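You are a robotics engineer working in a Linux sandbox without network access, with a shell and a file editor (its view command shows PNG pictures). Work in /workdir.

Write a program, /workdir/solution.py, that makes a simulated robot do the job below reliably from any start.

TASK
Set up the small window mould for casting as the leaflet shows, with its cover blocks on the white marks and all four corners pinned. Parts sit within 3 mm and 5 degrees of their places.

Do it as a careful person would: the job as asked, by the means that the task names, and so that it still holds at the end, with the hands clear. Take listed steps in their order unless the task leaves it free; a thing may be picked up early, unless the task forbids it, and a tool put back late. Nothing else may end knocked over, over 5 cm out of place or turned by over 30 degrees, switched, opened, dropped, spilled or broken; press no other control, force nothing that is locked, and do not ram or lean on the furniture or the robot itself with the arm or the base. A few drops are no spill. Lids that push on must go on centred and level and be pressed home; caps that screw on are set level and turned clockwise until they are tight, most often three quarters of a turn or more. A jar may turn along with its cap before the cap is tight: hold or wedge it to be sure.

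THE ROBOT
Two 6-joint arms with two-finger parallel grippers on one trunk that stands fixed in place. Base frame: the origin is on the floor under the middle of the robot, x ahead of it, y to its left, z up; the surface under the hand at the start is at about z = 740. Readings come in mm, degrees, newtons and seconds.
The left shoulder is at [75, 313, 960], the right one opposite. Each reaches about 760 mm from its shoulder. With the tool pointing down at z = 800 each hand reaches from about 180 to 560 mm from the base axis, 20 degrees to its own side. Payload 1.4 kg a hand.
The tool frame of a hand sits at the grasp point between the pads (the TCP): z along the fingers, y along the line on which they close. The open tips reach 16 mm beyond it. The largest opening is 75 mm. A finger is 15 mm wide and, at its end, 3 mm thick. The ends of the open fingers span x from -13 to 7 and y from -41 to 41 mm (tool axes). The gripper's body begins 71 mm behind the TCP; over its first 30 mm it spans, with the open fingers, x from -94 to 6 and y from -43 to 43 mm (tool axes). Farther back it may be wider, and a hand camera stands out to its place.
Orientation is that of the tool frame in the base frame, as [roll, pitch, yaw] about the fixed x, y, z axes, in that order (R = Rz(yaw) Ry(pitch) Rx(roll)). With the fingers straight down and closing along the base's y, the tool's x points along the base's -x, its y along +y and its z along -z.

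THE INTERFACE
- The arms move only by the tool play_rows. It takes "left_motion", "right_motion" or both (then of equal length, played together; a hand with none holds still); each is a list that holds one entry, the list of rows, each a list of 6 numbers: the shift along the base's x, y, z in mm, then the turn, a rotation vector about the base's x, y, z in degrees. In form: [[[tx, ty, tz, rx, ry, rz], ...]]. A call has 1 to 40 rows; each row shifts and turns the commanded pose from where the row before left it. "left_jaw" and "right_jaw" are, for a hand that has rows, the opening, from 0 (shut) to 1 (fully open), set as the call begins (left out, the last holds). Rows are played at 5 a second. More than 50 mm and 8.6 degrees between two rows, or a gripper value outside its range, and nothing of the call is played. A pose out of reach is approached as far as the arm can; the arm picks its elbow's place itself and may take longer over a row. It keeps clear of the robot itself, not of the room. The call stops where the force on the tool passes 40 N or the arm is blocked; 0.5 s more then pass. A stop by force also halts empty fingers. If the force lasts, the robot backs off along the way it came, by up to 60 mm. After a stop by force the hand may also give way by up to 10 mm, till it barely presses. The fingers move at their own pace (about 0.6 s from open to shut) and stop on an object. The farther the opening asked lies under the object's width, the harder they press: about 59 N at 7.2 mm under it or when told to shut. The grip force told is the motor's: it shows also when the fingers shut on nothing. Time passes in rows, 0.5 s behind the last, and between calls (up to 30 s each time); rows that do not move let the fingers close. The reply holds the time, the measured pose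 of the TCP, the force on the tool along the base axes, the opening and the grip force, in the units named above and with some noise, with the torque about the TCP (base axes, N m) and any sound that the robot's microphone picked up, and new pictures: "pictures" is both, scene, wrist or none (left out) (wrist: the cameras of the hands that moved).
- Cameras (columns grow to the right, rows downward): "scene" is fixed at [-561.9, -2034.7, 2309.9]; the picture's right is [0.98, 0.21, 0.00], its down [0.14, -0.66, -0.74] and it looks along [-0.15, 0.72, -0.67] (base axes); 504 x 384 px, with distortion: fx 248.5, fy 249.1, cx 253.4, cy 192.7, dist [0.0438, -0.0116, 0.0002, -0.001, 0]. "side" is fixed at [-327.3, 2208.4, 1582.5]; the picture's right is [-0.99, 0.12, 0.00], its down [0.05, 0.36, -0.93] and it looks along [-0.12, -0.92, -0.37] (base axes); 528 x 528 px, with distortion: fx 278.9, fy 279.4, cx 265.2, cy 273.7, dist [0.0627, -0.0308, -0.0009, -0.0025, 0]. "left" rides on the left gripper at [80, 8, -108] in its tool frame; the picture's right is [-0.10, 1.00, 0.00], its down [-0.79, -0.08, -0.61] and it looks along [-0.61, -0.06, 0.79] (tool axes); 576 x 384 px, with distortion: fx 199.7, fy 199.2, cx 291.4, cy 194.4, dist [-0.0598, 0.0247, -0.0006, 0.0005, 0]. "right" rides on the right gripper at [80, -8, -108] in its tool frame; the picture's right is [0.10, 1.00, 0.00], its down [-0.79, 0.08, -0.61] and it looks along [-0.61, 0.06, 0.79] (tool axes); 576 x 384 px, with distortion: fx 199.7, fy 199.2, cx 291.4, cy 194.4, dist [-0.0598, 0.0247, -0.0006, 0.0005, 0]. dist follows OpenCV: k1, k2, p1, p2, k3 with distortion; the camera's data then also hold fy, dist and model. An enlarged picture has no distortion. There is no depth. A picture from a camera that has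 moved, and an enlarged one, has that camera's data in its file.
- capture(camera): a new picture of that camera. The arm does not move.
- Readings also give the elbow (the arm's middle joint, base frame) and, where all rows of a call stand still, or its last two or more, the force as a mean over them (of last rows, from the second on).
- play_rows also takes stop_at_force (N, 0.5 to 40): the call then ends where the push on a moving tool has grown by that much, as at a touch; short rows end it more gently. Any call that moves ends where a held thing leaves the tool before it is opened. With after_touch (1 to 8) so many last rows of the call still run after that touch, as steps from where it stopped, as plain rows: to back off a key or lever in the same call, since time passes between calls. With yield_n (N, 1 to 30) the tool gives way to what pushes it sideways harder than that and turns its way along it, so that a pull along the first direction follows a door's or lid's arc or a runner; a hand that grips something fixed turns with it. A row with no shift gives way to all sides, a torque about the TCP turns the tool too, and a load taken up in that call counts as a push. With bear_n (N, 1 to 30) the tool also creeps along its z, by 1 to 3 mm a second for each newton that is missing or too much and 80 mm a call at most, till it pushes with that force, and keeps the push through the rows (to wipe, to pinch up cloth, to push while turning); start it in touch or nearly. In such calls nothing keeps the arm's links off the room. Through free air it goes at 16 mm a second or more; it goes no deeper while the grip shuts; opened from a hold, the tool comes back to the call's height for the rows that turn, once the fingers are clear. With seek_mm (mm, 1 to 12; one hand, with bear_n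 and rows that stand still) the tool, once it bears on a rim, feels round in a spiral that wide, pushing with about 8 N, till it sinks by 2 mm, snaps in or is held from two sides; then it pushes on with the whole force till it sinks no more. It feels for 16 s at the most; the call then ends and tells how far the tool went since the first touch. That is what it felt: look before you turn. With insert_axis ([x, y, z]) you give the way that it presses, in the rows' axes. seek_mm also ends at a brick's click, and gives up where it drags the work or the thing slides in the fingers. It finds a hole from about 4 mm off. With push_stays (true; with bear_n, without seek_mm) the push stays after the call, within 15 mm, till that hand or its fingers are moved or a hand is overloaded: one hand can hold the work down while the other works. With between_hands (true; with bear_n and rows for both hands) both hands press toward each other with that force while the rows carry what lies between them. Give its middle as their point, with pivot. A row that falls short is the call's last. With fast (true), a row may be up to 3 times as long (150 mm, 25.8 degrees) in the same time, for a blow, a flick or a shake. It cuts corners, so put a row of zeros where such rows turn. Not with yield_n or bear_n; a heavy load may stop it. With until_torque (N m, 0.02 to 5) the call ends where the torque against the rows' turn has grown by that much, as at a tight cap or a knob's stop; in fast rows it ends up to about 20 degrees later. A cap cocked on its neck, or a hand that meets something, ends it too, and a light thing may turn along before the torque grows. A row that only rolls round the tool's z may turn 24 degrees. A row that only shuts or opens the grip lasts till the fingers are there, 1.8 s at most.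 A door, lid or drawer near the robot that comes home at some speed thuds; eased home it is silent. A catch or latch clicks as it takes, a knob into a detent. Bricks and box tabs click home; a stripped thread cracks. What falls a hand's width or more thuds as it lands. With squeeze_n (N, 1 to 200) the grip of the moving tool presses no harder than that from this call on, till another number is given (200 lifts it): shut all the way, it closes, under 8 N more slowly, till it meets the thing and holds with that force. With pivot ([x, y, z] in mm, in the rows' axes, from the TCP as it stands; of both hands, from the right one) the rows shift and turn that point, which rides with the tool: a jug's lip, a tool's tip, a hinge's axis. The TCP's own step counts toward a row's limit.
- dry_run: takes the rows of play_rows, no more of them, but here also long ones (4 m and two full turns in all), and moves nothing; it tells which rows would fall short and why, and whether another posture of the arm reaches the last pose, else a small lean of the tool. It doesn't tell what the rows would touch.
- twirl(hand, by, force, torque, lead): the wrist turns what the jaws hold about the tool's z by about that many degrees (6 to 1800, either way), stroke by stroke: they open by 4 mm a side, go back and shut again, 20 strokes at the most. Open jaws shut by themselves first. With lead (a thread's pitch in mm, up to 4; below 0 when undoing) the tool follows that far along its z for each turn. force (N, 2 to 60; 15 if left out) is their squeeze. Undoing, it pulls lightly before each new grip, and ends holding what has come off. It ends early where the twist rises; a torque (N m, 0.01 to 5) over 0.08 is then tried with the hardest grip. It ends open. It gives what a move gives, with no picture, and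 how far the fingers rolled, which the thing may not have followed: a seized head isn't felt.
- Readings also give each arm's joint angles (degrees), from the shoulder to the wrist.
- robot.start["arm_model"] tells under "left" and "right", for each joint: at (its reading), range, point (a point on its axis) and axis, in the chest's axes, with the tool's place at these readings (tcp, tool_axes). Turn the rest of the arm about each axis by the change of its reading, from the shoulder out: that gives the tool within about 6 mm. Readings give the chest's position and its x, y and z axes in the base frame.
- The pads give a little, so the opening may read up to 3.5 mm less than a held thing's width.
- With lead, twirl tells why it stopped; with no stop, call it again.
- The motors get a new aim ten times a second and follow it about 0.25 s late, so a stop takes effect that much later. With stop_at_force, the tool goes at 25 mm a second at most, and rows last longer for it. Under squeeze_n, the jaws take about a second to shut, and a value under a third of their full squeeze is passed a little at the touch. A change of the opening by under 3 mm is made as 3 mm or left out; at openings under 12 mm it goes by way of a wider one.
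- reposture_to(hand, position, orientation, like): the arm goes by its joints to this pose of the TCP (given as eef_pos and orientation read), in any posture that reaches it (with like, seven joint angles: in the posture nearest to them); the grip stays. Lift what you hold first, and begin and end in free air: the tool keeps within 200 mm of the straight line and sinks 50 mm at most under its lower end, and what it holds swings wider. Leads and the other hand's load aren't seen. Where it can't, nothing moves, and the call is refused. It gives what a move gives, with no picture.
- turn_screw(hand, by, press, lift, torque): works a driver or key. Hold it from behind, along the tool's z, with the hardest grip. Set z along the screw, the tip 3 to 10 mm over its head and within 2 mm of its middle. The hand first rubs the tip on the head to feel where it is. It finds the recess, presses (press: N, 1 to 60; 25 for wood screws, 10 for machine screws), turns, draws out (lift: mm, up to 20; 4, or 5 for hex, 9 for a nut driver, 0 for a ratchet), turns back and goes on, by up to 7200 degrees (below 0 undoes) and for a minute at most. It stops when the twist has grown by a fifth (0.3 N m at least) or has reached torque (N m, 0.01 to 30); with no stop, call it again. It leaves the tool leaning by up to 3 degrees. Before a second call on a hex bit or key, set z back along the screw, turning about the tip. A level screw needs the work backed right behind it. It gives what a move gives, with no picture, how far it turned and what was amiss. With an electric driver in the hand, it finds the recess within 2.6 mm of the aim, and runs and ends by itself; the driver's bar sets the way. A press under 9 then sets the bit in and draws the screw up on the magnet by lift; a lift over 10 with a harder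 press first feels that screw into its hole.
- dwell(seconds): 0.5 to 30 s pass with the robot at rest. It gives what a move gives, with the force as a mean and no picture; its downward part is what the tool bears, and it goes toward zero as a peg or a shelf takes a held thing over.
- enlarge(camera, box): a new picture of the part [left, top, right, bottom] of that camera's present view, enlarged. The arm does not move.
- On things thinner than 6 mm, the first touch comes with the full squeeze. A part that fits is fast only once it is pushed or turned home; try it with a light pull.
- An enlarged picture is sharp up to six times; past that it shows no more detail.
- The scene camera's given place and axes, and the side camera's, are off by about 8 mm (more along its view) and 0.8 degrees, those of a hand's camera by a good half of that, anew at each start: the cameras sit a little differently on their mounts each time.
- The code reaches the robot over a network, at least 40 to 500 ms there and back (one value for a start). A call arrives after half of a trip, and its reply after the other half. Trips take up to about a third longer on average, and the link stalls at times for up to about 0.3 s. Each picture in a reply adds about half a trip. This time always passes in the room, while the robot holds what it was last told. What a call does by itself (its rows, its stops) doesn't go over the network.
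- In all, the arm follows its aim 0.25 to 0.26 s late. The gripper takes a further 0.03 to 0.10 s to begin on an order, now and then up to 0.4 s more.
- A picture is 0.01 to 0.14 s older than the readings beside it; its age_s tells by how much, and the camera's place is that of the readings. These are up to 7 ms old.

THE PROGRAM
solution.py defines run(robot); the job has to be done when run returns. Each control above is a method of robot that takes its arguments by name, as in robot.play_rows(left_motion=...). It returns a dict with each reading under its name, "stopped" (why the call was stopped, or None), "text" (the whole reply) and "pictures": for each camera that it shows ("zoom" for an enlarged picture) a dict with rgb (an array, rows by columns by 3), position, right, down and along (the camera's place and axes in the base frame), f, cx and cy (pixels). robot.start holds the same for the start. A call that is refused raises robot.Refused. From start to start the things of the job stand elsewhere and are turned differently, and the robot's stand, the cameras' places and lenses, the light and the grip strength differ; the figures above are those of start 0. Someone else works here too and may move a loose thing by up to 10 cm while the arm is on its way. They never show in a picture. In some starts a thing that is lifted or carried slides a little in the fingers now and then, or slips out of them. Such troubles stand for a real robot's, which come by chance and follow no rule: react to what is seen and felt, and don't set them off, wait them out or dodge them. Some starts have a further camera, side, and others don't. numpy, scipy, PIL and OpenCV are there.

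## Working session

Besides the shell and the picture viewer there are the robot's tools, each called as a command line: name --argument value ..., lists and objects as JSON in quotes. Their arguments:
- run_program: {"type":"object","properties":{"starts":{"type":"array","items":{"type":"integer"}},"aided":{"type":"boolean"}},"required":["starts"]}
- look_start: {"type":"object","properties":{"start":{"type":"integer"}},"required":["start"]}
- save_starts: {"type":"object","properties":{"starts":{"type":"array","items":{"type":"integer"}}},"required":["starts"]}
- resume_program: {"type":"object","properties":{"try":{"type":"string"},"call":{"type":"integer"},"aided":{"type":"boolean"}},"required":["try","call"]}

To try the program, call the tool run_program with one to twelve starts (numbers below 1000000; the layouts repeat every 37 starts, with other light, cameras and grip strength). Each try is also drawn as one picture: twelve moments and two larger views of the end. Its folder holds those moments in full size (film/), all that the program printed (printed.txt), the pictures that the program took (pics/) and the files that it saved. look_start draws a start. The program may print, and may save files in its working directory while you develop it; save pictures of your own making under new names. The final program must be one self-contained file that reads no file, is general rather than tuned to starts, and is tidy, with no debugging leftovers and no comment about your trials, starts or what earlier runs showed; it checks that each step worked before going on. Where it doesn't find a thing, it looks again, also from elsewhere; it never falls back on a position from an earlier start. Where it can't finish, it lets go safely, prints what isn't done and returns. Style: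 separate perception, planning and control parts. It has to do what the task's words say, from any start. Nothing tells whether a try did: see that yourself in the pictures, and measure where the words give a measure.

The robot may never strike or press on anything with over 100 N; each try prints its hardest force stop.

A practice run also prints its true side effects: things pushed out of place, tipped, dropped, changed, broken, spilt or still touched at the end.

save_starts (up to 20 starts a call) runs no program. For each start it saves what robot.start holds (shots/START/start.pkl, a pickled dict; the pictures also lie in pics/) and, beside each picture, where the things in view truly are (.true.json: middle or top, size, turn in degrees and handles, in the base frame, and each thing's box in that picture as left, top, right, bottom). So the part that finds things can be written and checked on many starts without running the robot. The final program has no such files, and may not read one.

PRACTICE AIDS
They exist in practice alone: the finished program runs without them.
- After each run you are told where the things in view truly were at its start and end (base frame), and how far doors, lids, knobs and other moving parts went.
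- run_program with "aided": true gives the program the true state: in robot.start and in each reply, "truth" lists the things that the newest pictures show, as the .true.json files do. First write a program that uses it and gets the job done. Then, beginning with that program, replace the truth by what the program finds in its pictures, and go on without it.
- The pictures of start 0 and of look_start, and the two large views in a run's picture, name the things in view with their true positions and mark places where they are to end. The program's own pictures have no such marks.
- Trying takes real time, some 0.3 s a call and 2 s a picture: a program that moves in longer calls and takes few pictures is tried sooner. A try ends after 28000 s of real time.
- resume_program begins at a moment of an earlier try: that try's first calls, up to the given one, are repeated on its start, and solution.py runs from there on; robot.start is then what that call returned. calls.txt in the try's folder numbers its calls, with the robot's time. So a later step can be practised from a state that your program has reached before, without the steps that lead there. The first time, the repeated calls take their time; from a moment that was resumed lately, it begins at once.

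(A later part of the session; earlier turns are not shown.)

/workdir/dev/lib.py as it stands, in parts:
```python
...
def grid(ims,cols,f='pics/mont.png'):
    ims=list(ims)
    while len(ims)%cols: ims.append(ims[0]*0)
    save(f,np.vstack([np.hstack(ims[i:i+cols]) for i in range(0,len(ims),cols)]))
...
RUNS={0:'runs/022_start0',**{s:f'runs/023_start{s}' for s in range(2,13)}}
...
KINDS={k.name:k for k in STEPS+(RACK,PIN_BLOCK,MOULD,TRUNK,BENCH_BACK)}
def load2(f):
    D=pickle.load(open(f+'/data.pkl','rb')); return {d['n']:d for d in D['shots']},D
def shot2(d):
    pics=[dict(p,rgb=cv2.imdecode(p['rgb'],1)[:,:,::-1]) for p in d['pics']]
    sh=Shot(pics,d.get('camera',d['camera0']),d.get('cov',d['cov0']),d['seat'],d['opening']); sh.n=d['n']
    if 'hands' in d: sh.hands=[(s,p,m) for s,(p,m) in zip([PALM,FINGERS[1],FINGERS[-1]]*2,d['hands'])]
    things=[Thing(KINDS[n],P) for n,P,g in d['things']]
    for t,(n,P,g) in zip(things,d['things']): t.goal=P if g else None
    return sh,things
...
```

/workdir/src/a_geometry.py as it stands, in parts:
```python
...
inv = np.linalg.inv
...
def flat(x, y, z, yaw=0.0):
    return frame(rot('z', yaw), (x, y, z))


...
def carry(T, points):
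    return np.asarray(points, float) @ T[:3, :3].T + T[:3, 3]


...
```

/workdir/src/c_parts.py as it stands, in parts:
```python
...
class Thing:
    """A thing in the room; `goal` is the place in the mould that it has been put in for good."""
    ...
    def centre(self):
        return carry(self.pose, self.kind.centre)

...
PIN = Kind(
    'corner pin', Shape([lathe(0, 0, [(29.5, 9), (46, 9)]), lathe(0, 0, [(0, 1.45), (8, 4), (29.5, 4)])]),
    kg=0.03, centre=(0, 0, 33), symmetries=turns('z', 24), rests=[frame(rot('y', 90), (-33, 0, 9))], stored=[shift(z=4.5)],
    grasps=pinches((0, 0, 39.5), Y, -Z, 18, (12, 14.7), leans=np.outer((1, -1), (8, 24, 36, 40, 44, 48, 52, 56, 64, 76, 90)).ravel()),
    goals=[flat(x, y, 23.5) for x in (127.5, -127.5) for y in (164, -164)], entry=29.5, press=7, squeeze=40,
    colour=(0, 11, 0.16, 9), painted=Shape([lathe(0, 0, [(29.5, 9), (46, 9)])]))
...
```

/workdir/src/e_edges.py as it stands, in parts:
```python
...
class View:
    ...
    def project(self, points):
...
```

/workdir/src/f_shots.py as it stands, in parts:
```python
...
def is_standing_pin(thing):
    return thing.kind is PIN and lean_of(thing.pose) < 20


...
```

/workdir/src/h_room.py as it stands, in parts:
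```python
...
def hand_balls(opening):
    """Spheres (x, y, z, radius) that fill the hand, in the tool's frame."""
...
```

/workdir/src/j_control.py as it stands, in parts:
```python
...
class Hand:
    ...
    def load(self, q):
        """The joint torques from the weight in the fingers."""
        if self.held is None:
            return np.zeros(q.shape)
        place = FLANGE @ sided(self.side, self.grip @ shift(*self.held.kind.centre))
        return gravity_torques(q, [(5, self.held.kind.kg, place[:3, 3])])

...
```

resume_program --try "025_start6" --call 75 --aided true

```text
start 6: the program ran to its end; ended at 369 s after 27 calls; force stops 0; side effects: none; picture: runs/027_start6/film.png
truly, at the start (base frame, mm): cover block middle [467.0, -396.0, 748.0], turned -103.0 degrees; cover block middle [636.0, -180.0, 748.0], turned -24.0 degrees; cover block middle [411.0, -499.0, 748.0], turned 17.0 degrees; cover block middle [550.0, -547.0, 748.0], turned 29.0 degrees; short grille bar middle [262.0, -248.0, 762.0], turned 3.0 degrees; short grille bar middle [265.0, -286.0, 762.0], turned 3.0 degrees; short grille bar middle [267.0, -324.0, 762.0], turned 3.0 degrees; short grille bar middle [269.0, -362.0, 762.0], turned 3.0 degrees; ribbed rod middle [272.0, -400.0, 759.0], turned 3.0 degrees; ribbed rod middle [274.0, -438.0, 759.0], turned 3.0 degrees; core frame middle [571.0, -35.0, 749.0], turned -89.0 degrees; long mould wall middle [380.0, 391.0, 765.0], turned 4.0 degrees; long mould wall middle [496.0, 480.0, 765.0], turned -10.0 degrees; short mould wall middle [318.0, 222.0, 767.0], turned 1.0 degrees; short mould wall middle [321.0, 316.0, 767.0], turned 6.0 degrees; corner pin middle [657.0, 371.0, 749.0], turned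 -146.0 degrees
truly, at the end (base frame, mm): cover block middle [467.0, -396.0, 748.0], turned -103.0 degrees; cover block middle [411.0, -499.0, 748.0], turned 17.0 degrees; cover block middle [550.0, -547.0, 748.0], turned 29.0 degrees; short grille bar middle [262.0, -248.0, 762.0], turned 3.0 degrees; short grille bar middle [265.0, -286.0, 762.0], turned 3.0 degrees; short grille bar middle [267.0, -324.0, 762.0], turned 3.0 degrees; short grille bar middle [269.0, -362.0, 762.0], turned 3.0 degrees; ribbed rod middle [272.0, -400.0, 759.0], turned 3.0 degrees; ribbed rod middle [274.0, -438.0, 759.0], turned 3.0 degrees; core frame middle [571.0, -35.0, 749.0], turned -89.0 degrees; long mould wall middle [380.0, 391.0, 765.0], turned 4.0 degrees; long mould wall middle [496.0, 480.0, 765.0], turned -10.0 degrees; short mould wall middle [318.0, 222.0, 767.0], turned 1.0 degrees; short mould wall middle [321.0, 316.0, 767.0], turned 6.0 degrees; bar rest middle [268.0, -343.0, 751.0], turned -87.0 degrees; mould pallet middle [330.0, 0.0, 764.0], turned -90.0 degrees
    look 102 l free
calls 102 t 367.4 cpu 2 placed 0
```

```bash
cd /workdir; cat runs/027_start6/log.txt; cat > dev/v3.py <<'EOF'
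import sys; sys.path.insert(0,'dev')
from lib import *
S,D=load2('runs/027_start6'); ims=[]
for n,d in S.items():
    if 'other' not in d: continue
    sh,things=shot2(d); rel=inv(sh.camera)@d['other']
    for k,v in enumerate(sh.views):
        im=v.rgb.copy(); T=inv(v.stated)@sh.views[0].stated@rel
        if 0:
          for b in hand_balls(d['other_opening']):
            p=carry(T,b[:3]); u=v.project(p); cv2.circle(im,tuple(np.rint(u).astype(int)),int(b[3]*v.focal[0]/p[2]),(255,0,0),1)
        print(n,k,im.shape); ims.append(cv2.resize(im,(576,384)))
grid(ims,3)
EOF
python dev/v3.py
```

```text
trunk [-330.1   -1.5 -745.7]
    settle 80 x2 [ 0.2 -0.1  0.4  0.   0.  -0.1]
    look 81 r fix[-0.2 -0.3  1.   0.  -0.   0. ]
0.02273690344267504
    settle 83 x1 [-0.2 -0.4  0.5 -0.1 -0.1 -0.2]
    look 87 l fix[ 0.2  0.1  0.5 -0.1 -0.   0. ]
    settle 90 x1 [-0.1 -0.5 -0.4 -0.2  0.1  0.2]
    look 91 r fix[ 0.8 -0.4 -0.6 -0.1 -0.2  0.2]
0.02268445281982601
    settle 93 x1 [-0.4 -0.3  0.2 -0.  -0.2 -0.1]
    look 96 l fix[-0.1  0.3 -0.1  0.1 -0.1  0. ]
0.022955169018157067
    settle 100 x1 [1.2 0.1 0.  0.1 0.2 0.4]
    look 102 l free
calls 102 t 367.4 cpu 2 placed 0
87 0 (384, 576, 3)
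87 1 (384, 576, 3)
87 2 (384, 576, 3)
87 3 (384, 576, 3)
96 0 (384, 576, 3)
96 1 (384, 576, 3)
96 2 (384, 576, 3)
102 0 (384, 576, 3)
102 1 (384, 576, 3)
```

View /workdir/pics/mont.png

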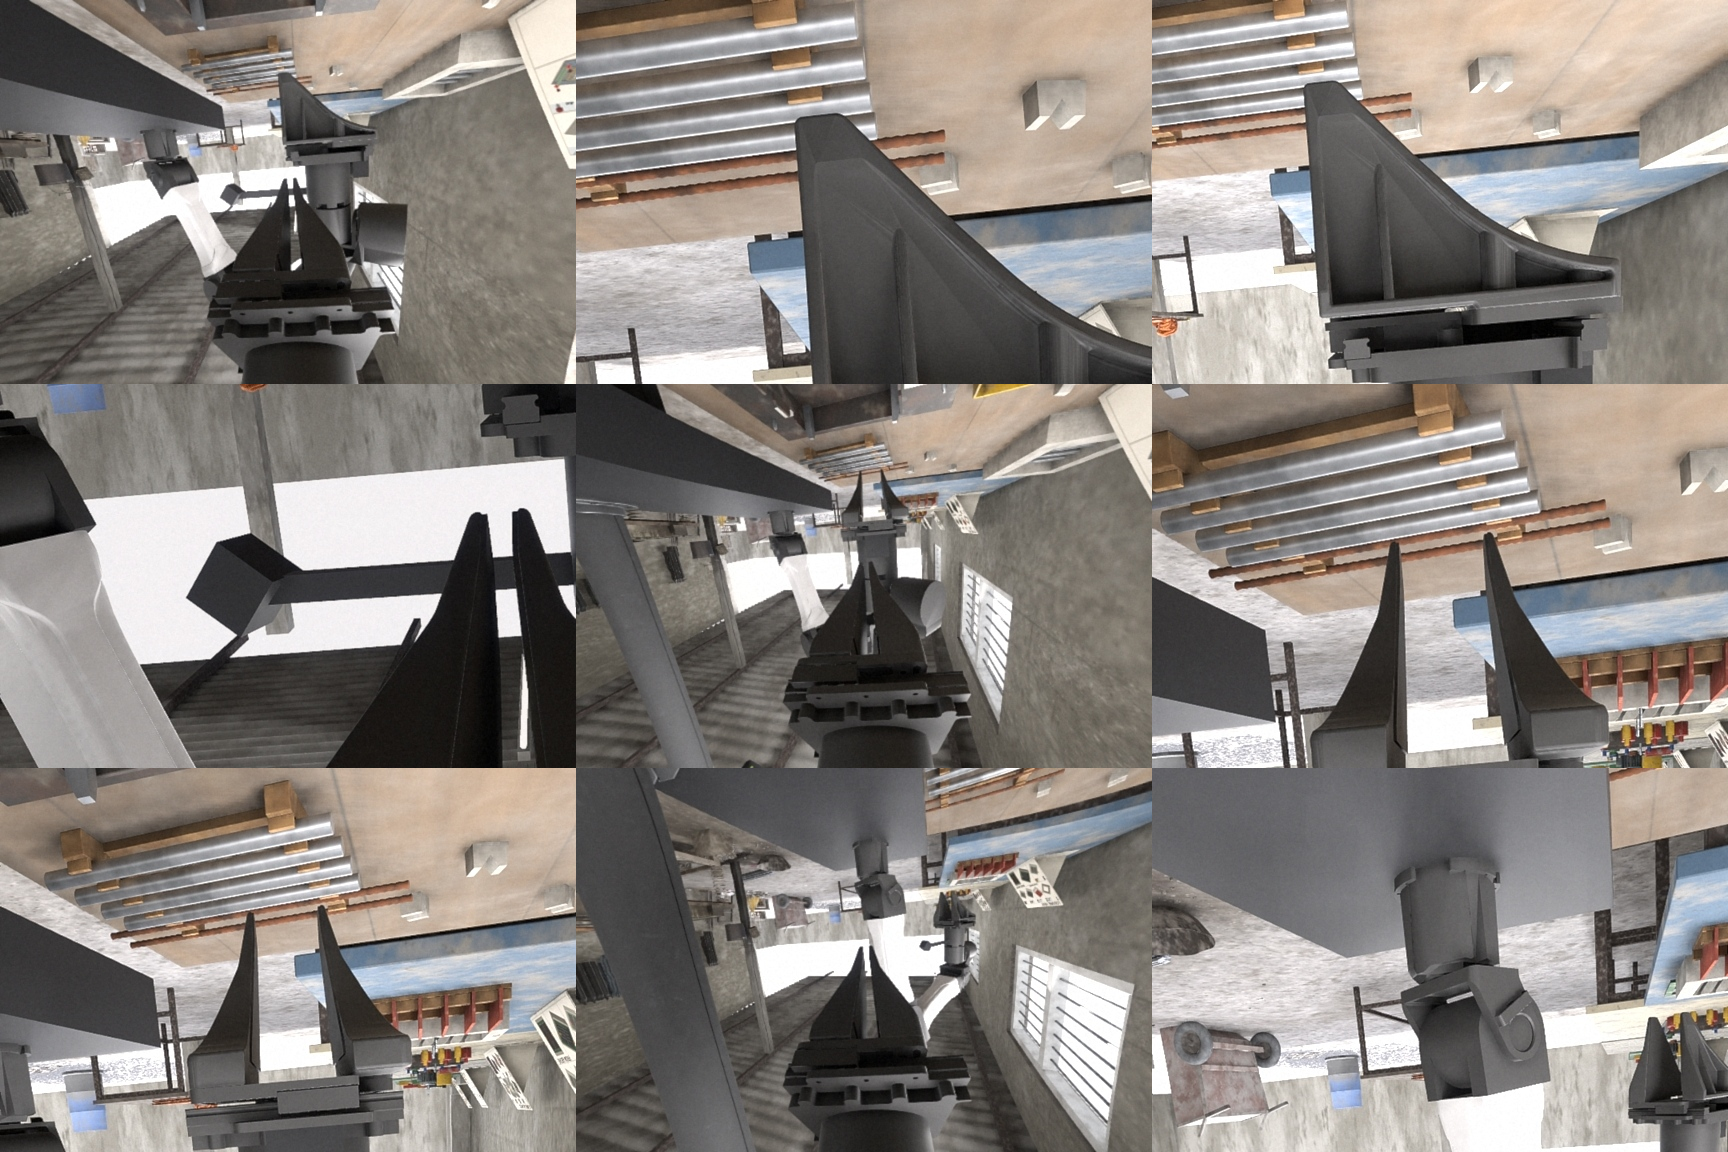

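```bash
cd /workdir; cat > dev/v3.py <<'EOF'
import sys; sys.path.insert(0,'dev')
from lib import *
S,D=load2('runs/027_start6'); ims=[]
def rect(n,k,axis,level,us,vs,scale,pose=None):
    d=S[n]; sh,things=shot2(d); rel=inv(sh.camera)@(d['other'] if pose is None else pose); v=sh.views[k]; T=inv(v.stated)@sh.views[0].stated@rel
    U,V=np.meshgrid(np.arange(*us,1/scale),np.arange(*vs,1/scale)); L=np.full(U.shape,level)
    P=np.stack([U,L,V] if axis=='y' else [L,U,V],-1); px=v.project(carry(T,P)).astype(np.float32)
    im=cv2.remap(((v.rgb/255.)**.6*255).astype(np.uint8),px,None,cv2.INTER_CUBIC)
    for u in range(-200,1100,10):
        if us[0]<=u<us[1]: im[::3,int((u-us[0])*scale)]=(255,0,0) if u==0 else (0,255,0); cv2.putText(im,str(u),(int((u-us[0])*scale),10),0,.3,(255,255,0))
        if vs[0]<=u<vs[1]: im[int((u-vs[0])*scale),::3]=(255,0,0) if u==0 else (0,255,0); cv2.putText(im,str(u),(0,int((u-vs[0])*scale)),0,.3,(255,255,0))
    print(n,'eye',inv(T)[:3,3].round(),d['other_opening']); return cv2.copyMakeBorder(im,0,520-im.shape[0],0,620-im.shape[1],0)
ims=[rect(87,2,'y',15,(-100,20),(-80,22),5),rect(96,2,'x',7,(-60,60),(-80,22),5),rect(87,3,'y',-8,(30,150),(-170,-70),5),rect(102,1,'y',-300,(-40,160),(830,1000),3,D['things'][0][1])]
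grid(ims,2)
EOF
python dev/v3.py
```

```text
87 eye [-10. 257. -66.] 29.2
96 eye [-337.    3.  -74.] 29.2
87 eye [-10. 257. -66.] 29.2
102 eye [ 168.   99. 1002.] 29.2
```

View /workdir/pics/mont.png

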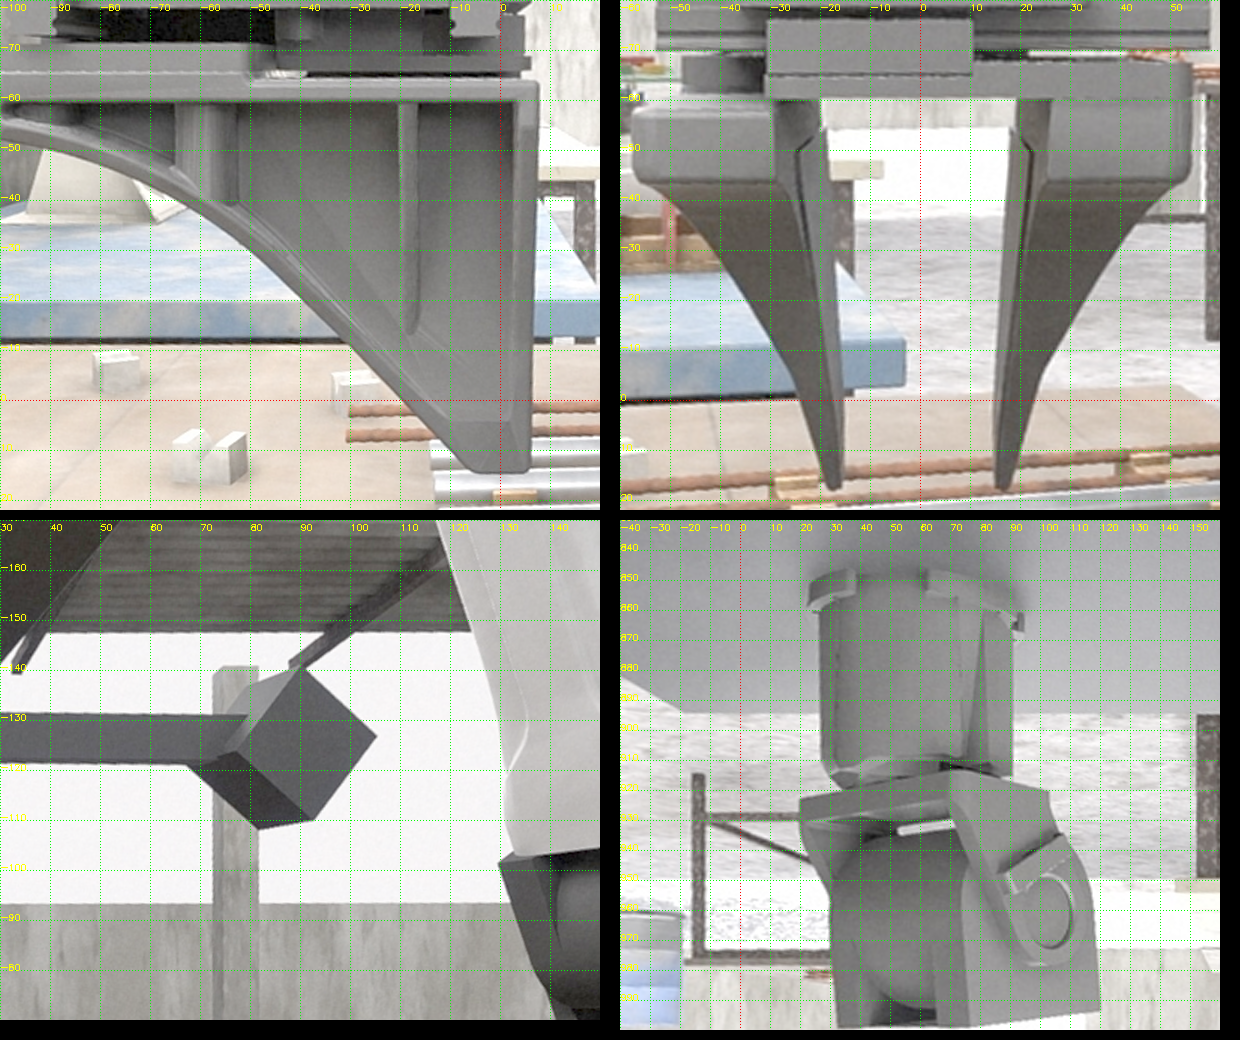

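```bash
cd /workdir; cat > dev/q1.py <<'EOF'
import sys; sys.path.insert(0,'dev')
from lib import *
L=pickle.load(open('dev/layouts.pkl','rb'))
d=lambda p:min(np.hypot(p[0]-60,p[1]-s) for s in(300,-300))
for s,(b,T) in sorted(L.items()):
    f=[t for t in T if t['name']=='core frame'][0]; P=flat(*f['centre'],f['yaw'])
    if f['size'][0]<f['size'][1]: P=P@flat(0,0,0,90)
    print(s,b,'frame',f['centre'][:2],round(d(f['centre'])),[round(min(d(carry(P,(0,y*k,0))) for y in(1,-1))) for k in (30,50)],'blocks',sorted([round(d(t['centre'])) for t in T if t['name']=='cover block'])[-2:],'pins',sorted([round(d(t['centre'])) for t in T if t['name']=='corner pin']))
for s in RUNS:
    things=[Thing(KINDS[n],P) for n,P in pickle.load(open(f'dev/found{s}.pkl','rb'))]; B=inv(things[0].pose)
    print(s,[('S' if is_standing_pin(t) else 'L',*t.centre[:2].round().astype(int).tolist(),round(d(carry(B,t.centre)))) for t in things if t.kind is PIN])
EOF
python dev/q1.py
```

```text
0 (330, 150) frame [613.0, 76.0] 597 [569, 550] blocks [440, 456] pins [493, 504, 592, 634]
1 (430, 0) frame [695.0, -17.0] 695 [671, 654] blocks [623, 639] pins [561, 587, 678, 717]
2 [280.0, 100.0] frame [591.0, 191.0] 542 [512, 492] blocks [417, 505] pins [358]
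3 (430, 0) frame [692.0, 44.0] 682 [656, 639] blocks [505, 571] pins [526, 667]
4 [430.0, 100.0] frame [704.0, 59.0] 688 [660, 642] blocks [521, 544] pins [665]
5 (380, 100) frame [638.0, 94.0] 614 [587, 569] blocks [559, 733] pins [424, 620]
6 [330.0, 0.0] frame [571.0, -35.0] 576 [549, 531] blocks [549, 588] pins [601]
7 [330.0, 100.0] frame [594.0, -9.0] 608 [580, 562] blocks [456, 474] pins [605]
8 (380, 0) frame [641.0, -25.0] 643 [619, 603] blocks [496, 542] pins [295, 531, 577, 669]
9 [380.0, 0.0] frame [654.0, 12.0] 660 [633, 614] blocks [568, 611] pins [592]
10 (380, 100) frame [637.0, 8.0] 647 [623, 607] blocks [556, 595] pins [502, 524, 555, 641]
11 [380.0, 100.0] frame [635.0, 100.0] 609 [581, 562] blocks [633, 694] pins [503]
12 (330, -50) frame [613.0, -92.0] 591 [563, 544] blocks [490, 507] pins [199, 306, 573, 574]
13 [380.0, 50.0] frame [618.0, 5.0] 631 [605, 587] blocks [483, 514] pins [534]
14 [330.0, 0.0] frame [605.0, -29.0] 609 [581, 564] blocks [508, 527] pins [574]
15 (430, 100) frame [703.0, 76.0] 681 [653, 634] blocks [663, 707] pins [546, 718]
16 (480, 100) frame [745.0, 32.0] 736 [707, 688] blocks [638, 721] pins [677, 749]
17 [380.0, 100.0] frame [635.0, 100.0] 609 [581, 562] blocks [540, 576] pins [525]
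18 [330.0, 50.0] frame [584.0, 22.0] 593 [568, 551] blocks [452, 580] pins [606]
19 [430.0, 100.0] frame [685.0, 100.0] 656 [628, 609] blocks [523, 634] pins [599]
20 (330, 150) frame [603.0, 163.0] 560 [532, 513] blocks [480, 667] pins [430, 576, 635]
21 [330.0, 150.0] frame [601.0, 133.0] 566 [538, 519] blocks [587, 639] pins [539]
22 [280.0, -50.0] frame [590.0, -159.0] 548 [521, 502] blocks [533, 560] pins [576]
23 [330.0, 150.0] frame [585.0, 150.0] 546 [517, 498] blocks [558, 626] pins [490]
24 [380.0, 100.0] frame [623.0, 93.0] 600 [571, 553] blocks [630, 678] pins [471]
25 [380.0, 100.0] frame [641.0, 84.0] 620 [591, 571] blocks [561, 565] pins [673]
26 [280.0, 0.0] frame [576.0, 13.0] 590 [565, 548] blocks [497, 520] pins [564]
27 [380.0, 50.0] frame [632.0, 48.0] 625 [599, 581] blocks [522, 621] pins [635]
28 [430.0, 0.0] frame [653.0, -16.0] 657 [631, 614] blocks [552, 628] pins [567]
29 [430.0, 0.0] frame [708.0, -17.0] 707 [680, 662] blocks [604, 608] pins [668]
30 (330, 100) frame [586.0, 95.0] 565 [538, 521] blocks [513, 534] pins [472, 547, 619]
31 [330.0, 100.0] frame [583.0, 118.0] 554 [525, 507] blocks [548, 581] pins [609]
32 None frame [710.0, 9.0] 712 [685, 667] blocks [641, 668] pins [594]
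33 [330.0, 100.0] frame [592.0, 88.0] 573 [544, 525] blocks [469, 512] pins [431]
34 (430, 50) frame [685.0, 50.0] 673 [645, 627] blocks [557, 663] pins [586, 604, 658, 687]
35 [330.0, -50.0] frame [600.0, -42.0] 598 [571, 553] blocks [468, 615] pins [571]
36 [330.0, 100.0] frame [585.0, 100.0] 562 [534, 515] blocks [523, 554] pins [482]
0 [('L', 70, 493, 193), ('L', 243, 127, 252), ('L', 313, 171, 284), ('L', 328, 379, 280)]
2 [('L', -60, 494, 228), ('L', 313, 288, 253), ('L', 147, 514, 231), ('L', 352, 273, 293)]
3 [('L', 236, 207, 199), ('L', 254, 361, 203), ('L', 293, 260, 236), ('L', 153, 281, 95)]
4 [('L', 20, 517, 220), ('L', 288, 155, 271), ('L', -76, 502, 244), ('L', 288, 108, 298)]
5 [('L', 246, 151, 238), ('L', -16, 509, 222), ('L', 284, 248, 230), ('L', 322, 191, 284)]
6 [('L', 320, 228, 270), ('L', 321, 380, 273), ('L', 193, 198, 168), ('L', 274, 121, 279)]
7 [('L', 325, 153, 303), ('L', 317, 330, 258), ('L', 225, 440, 217), ('L', 40, 497, 198)]
8 [('L', 187, 184, 172), ('L', -78, 472, 220), ('L', 335, 131, 323), ('L', 251, 365, 202)]
9 [('L', 236, 163, 223), ('L', 272, 349, 217), ('L', 229, 368, 182), ('L', 293, 237, 241)]
10 [('L', 215, 342, 161), ('L', 310, 209, 266), ('L', 77, 522, 223), ('L', 196, 179, 182)]
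11 [('L', 39, 478, 179), ('L', 190, 179, 178), ('L', 319, 189, 282), ('L', 252, 378, 207)]
12 [('L', -150, 500, 290), ('L', 245, 115, 261), ('L', -20, 520, 234), ('L', 305, 346, 249)]
```

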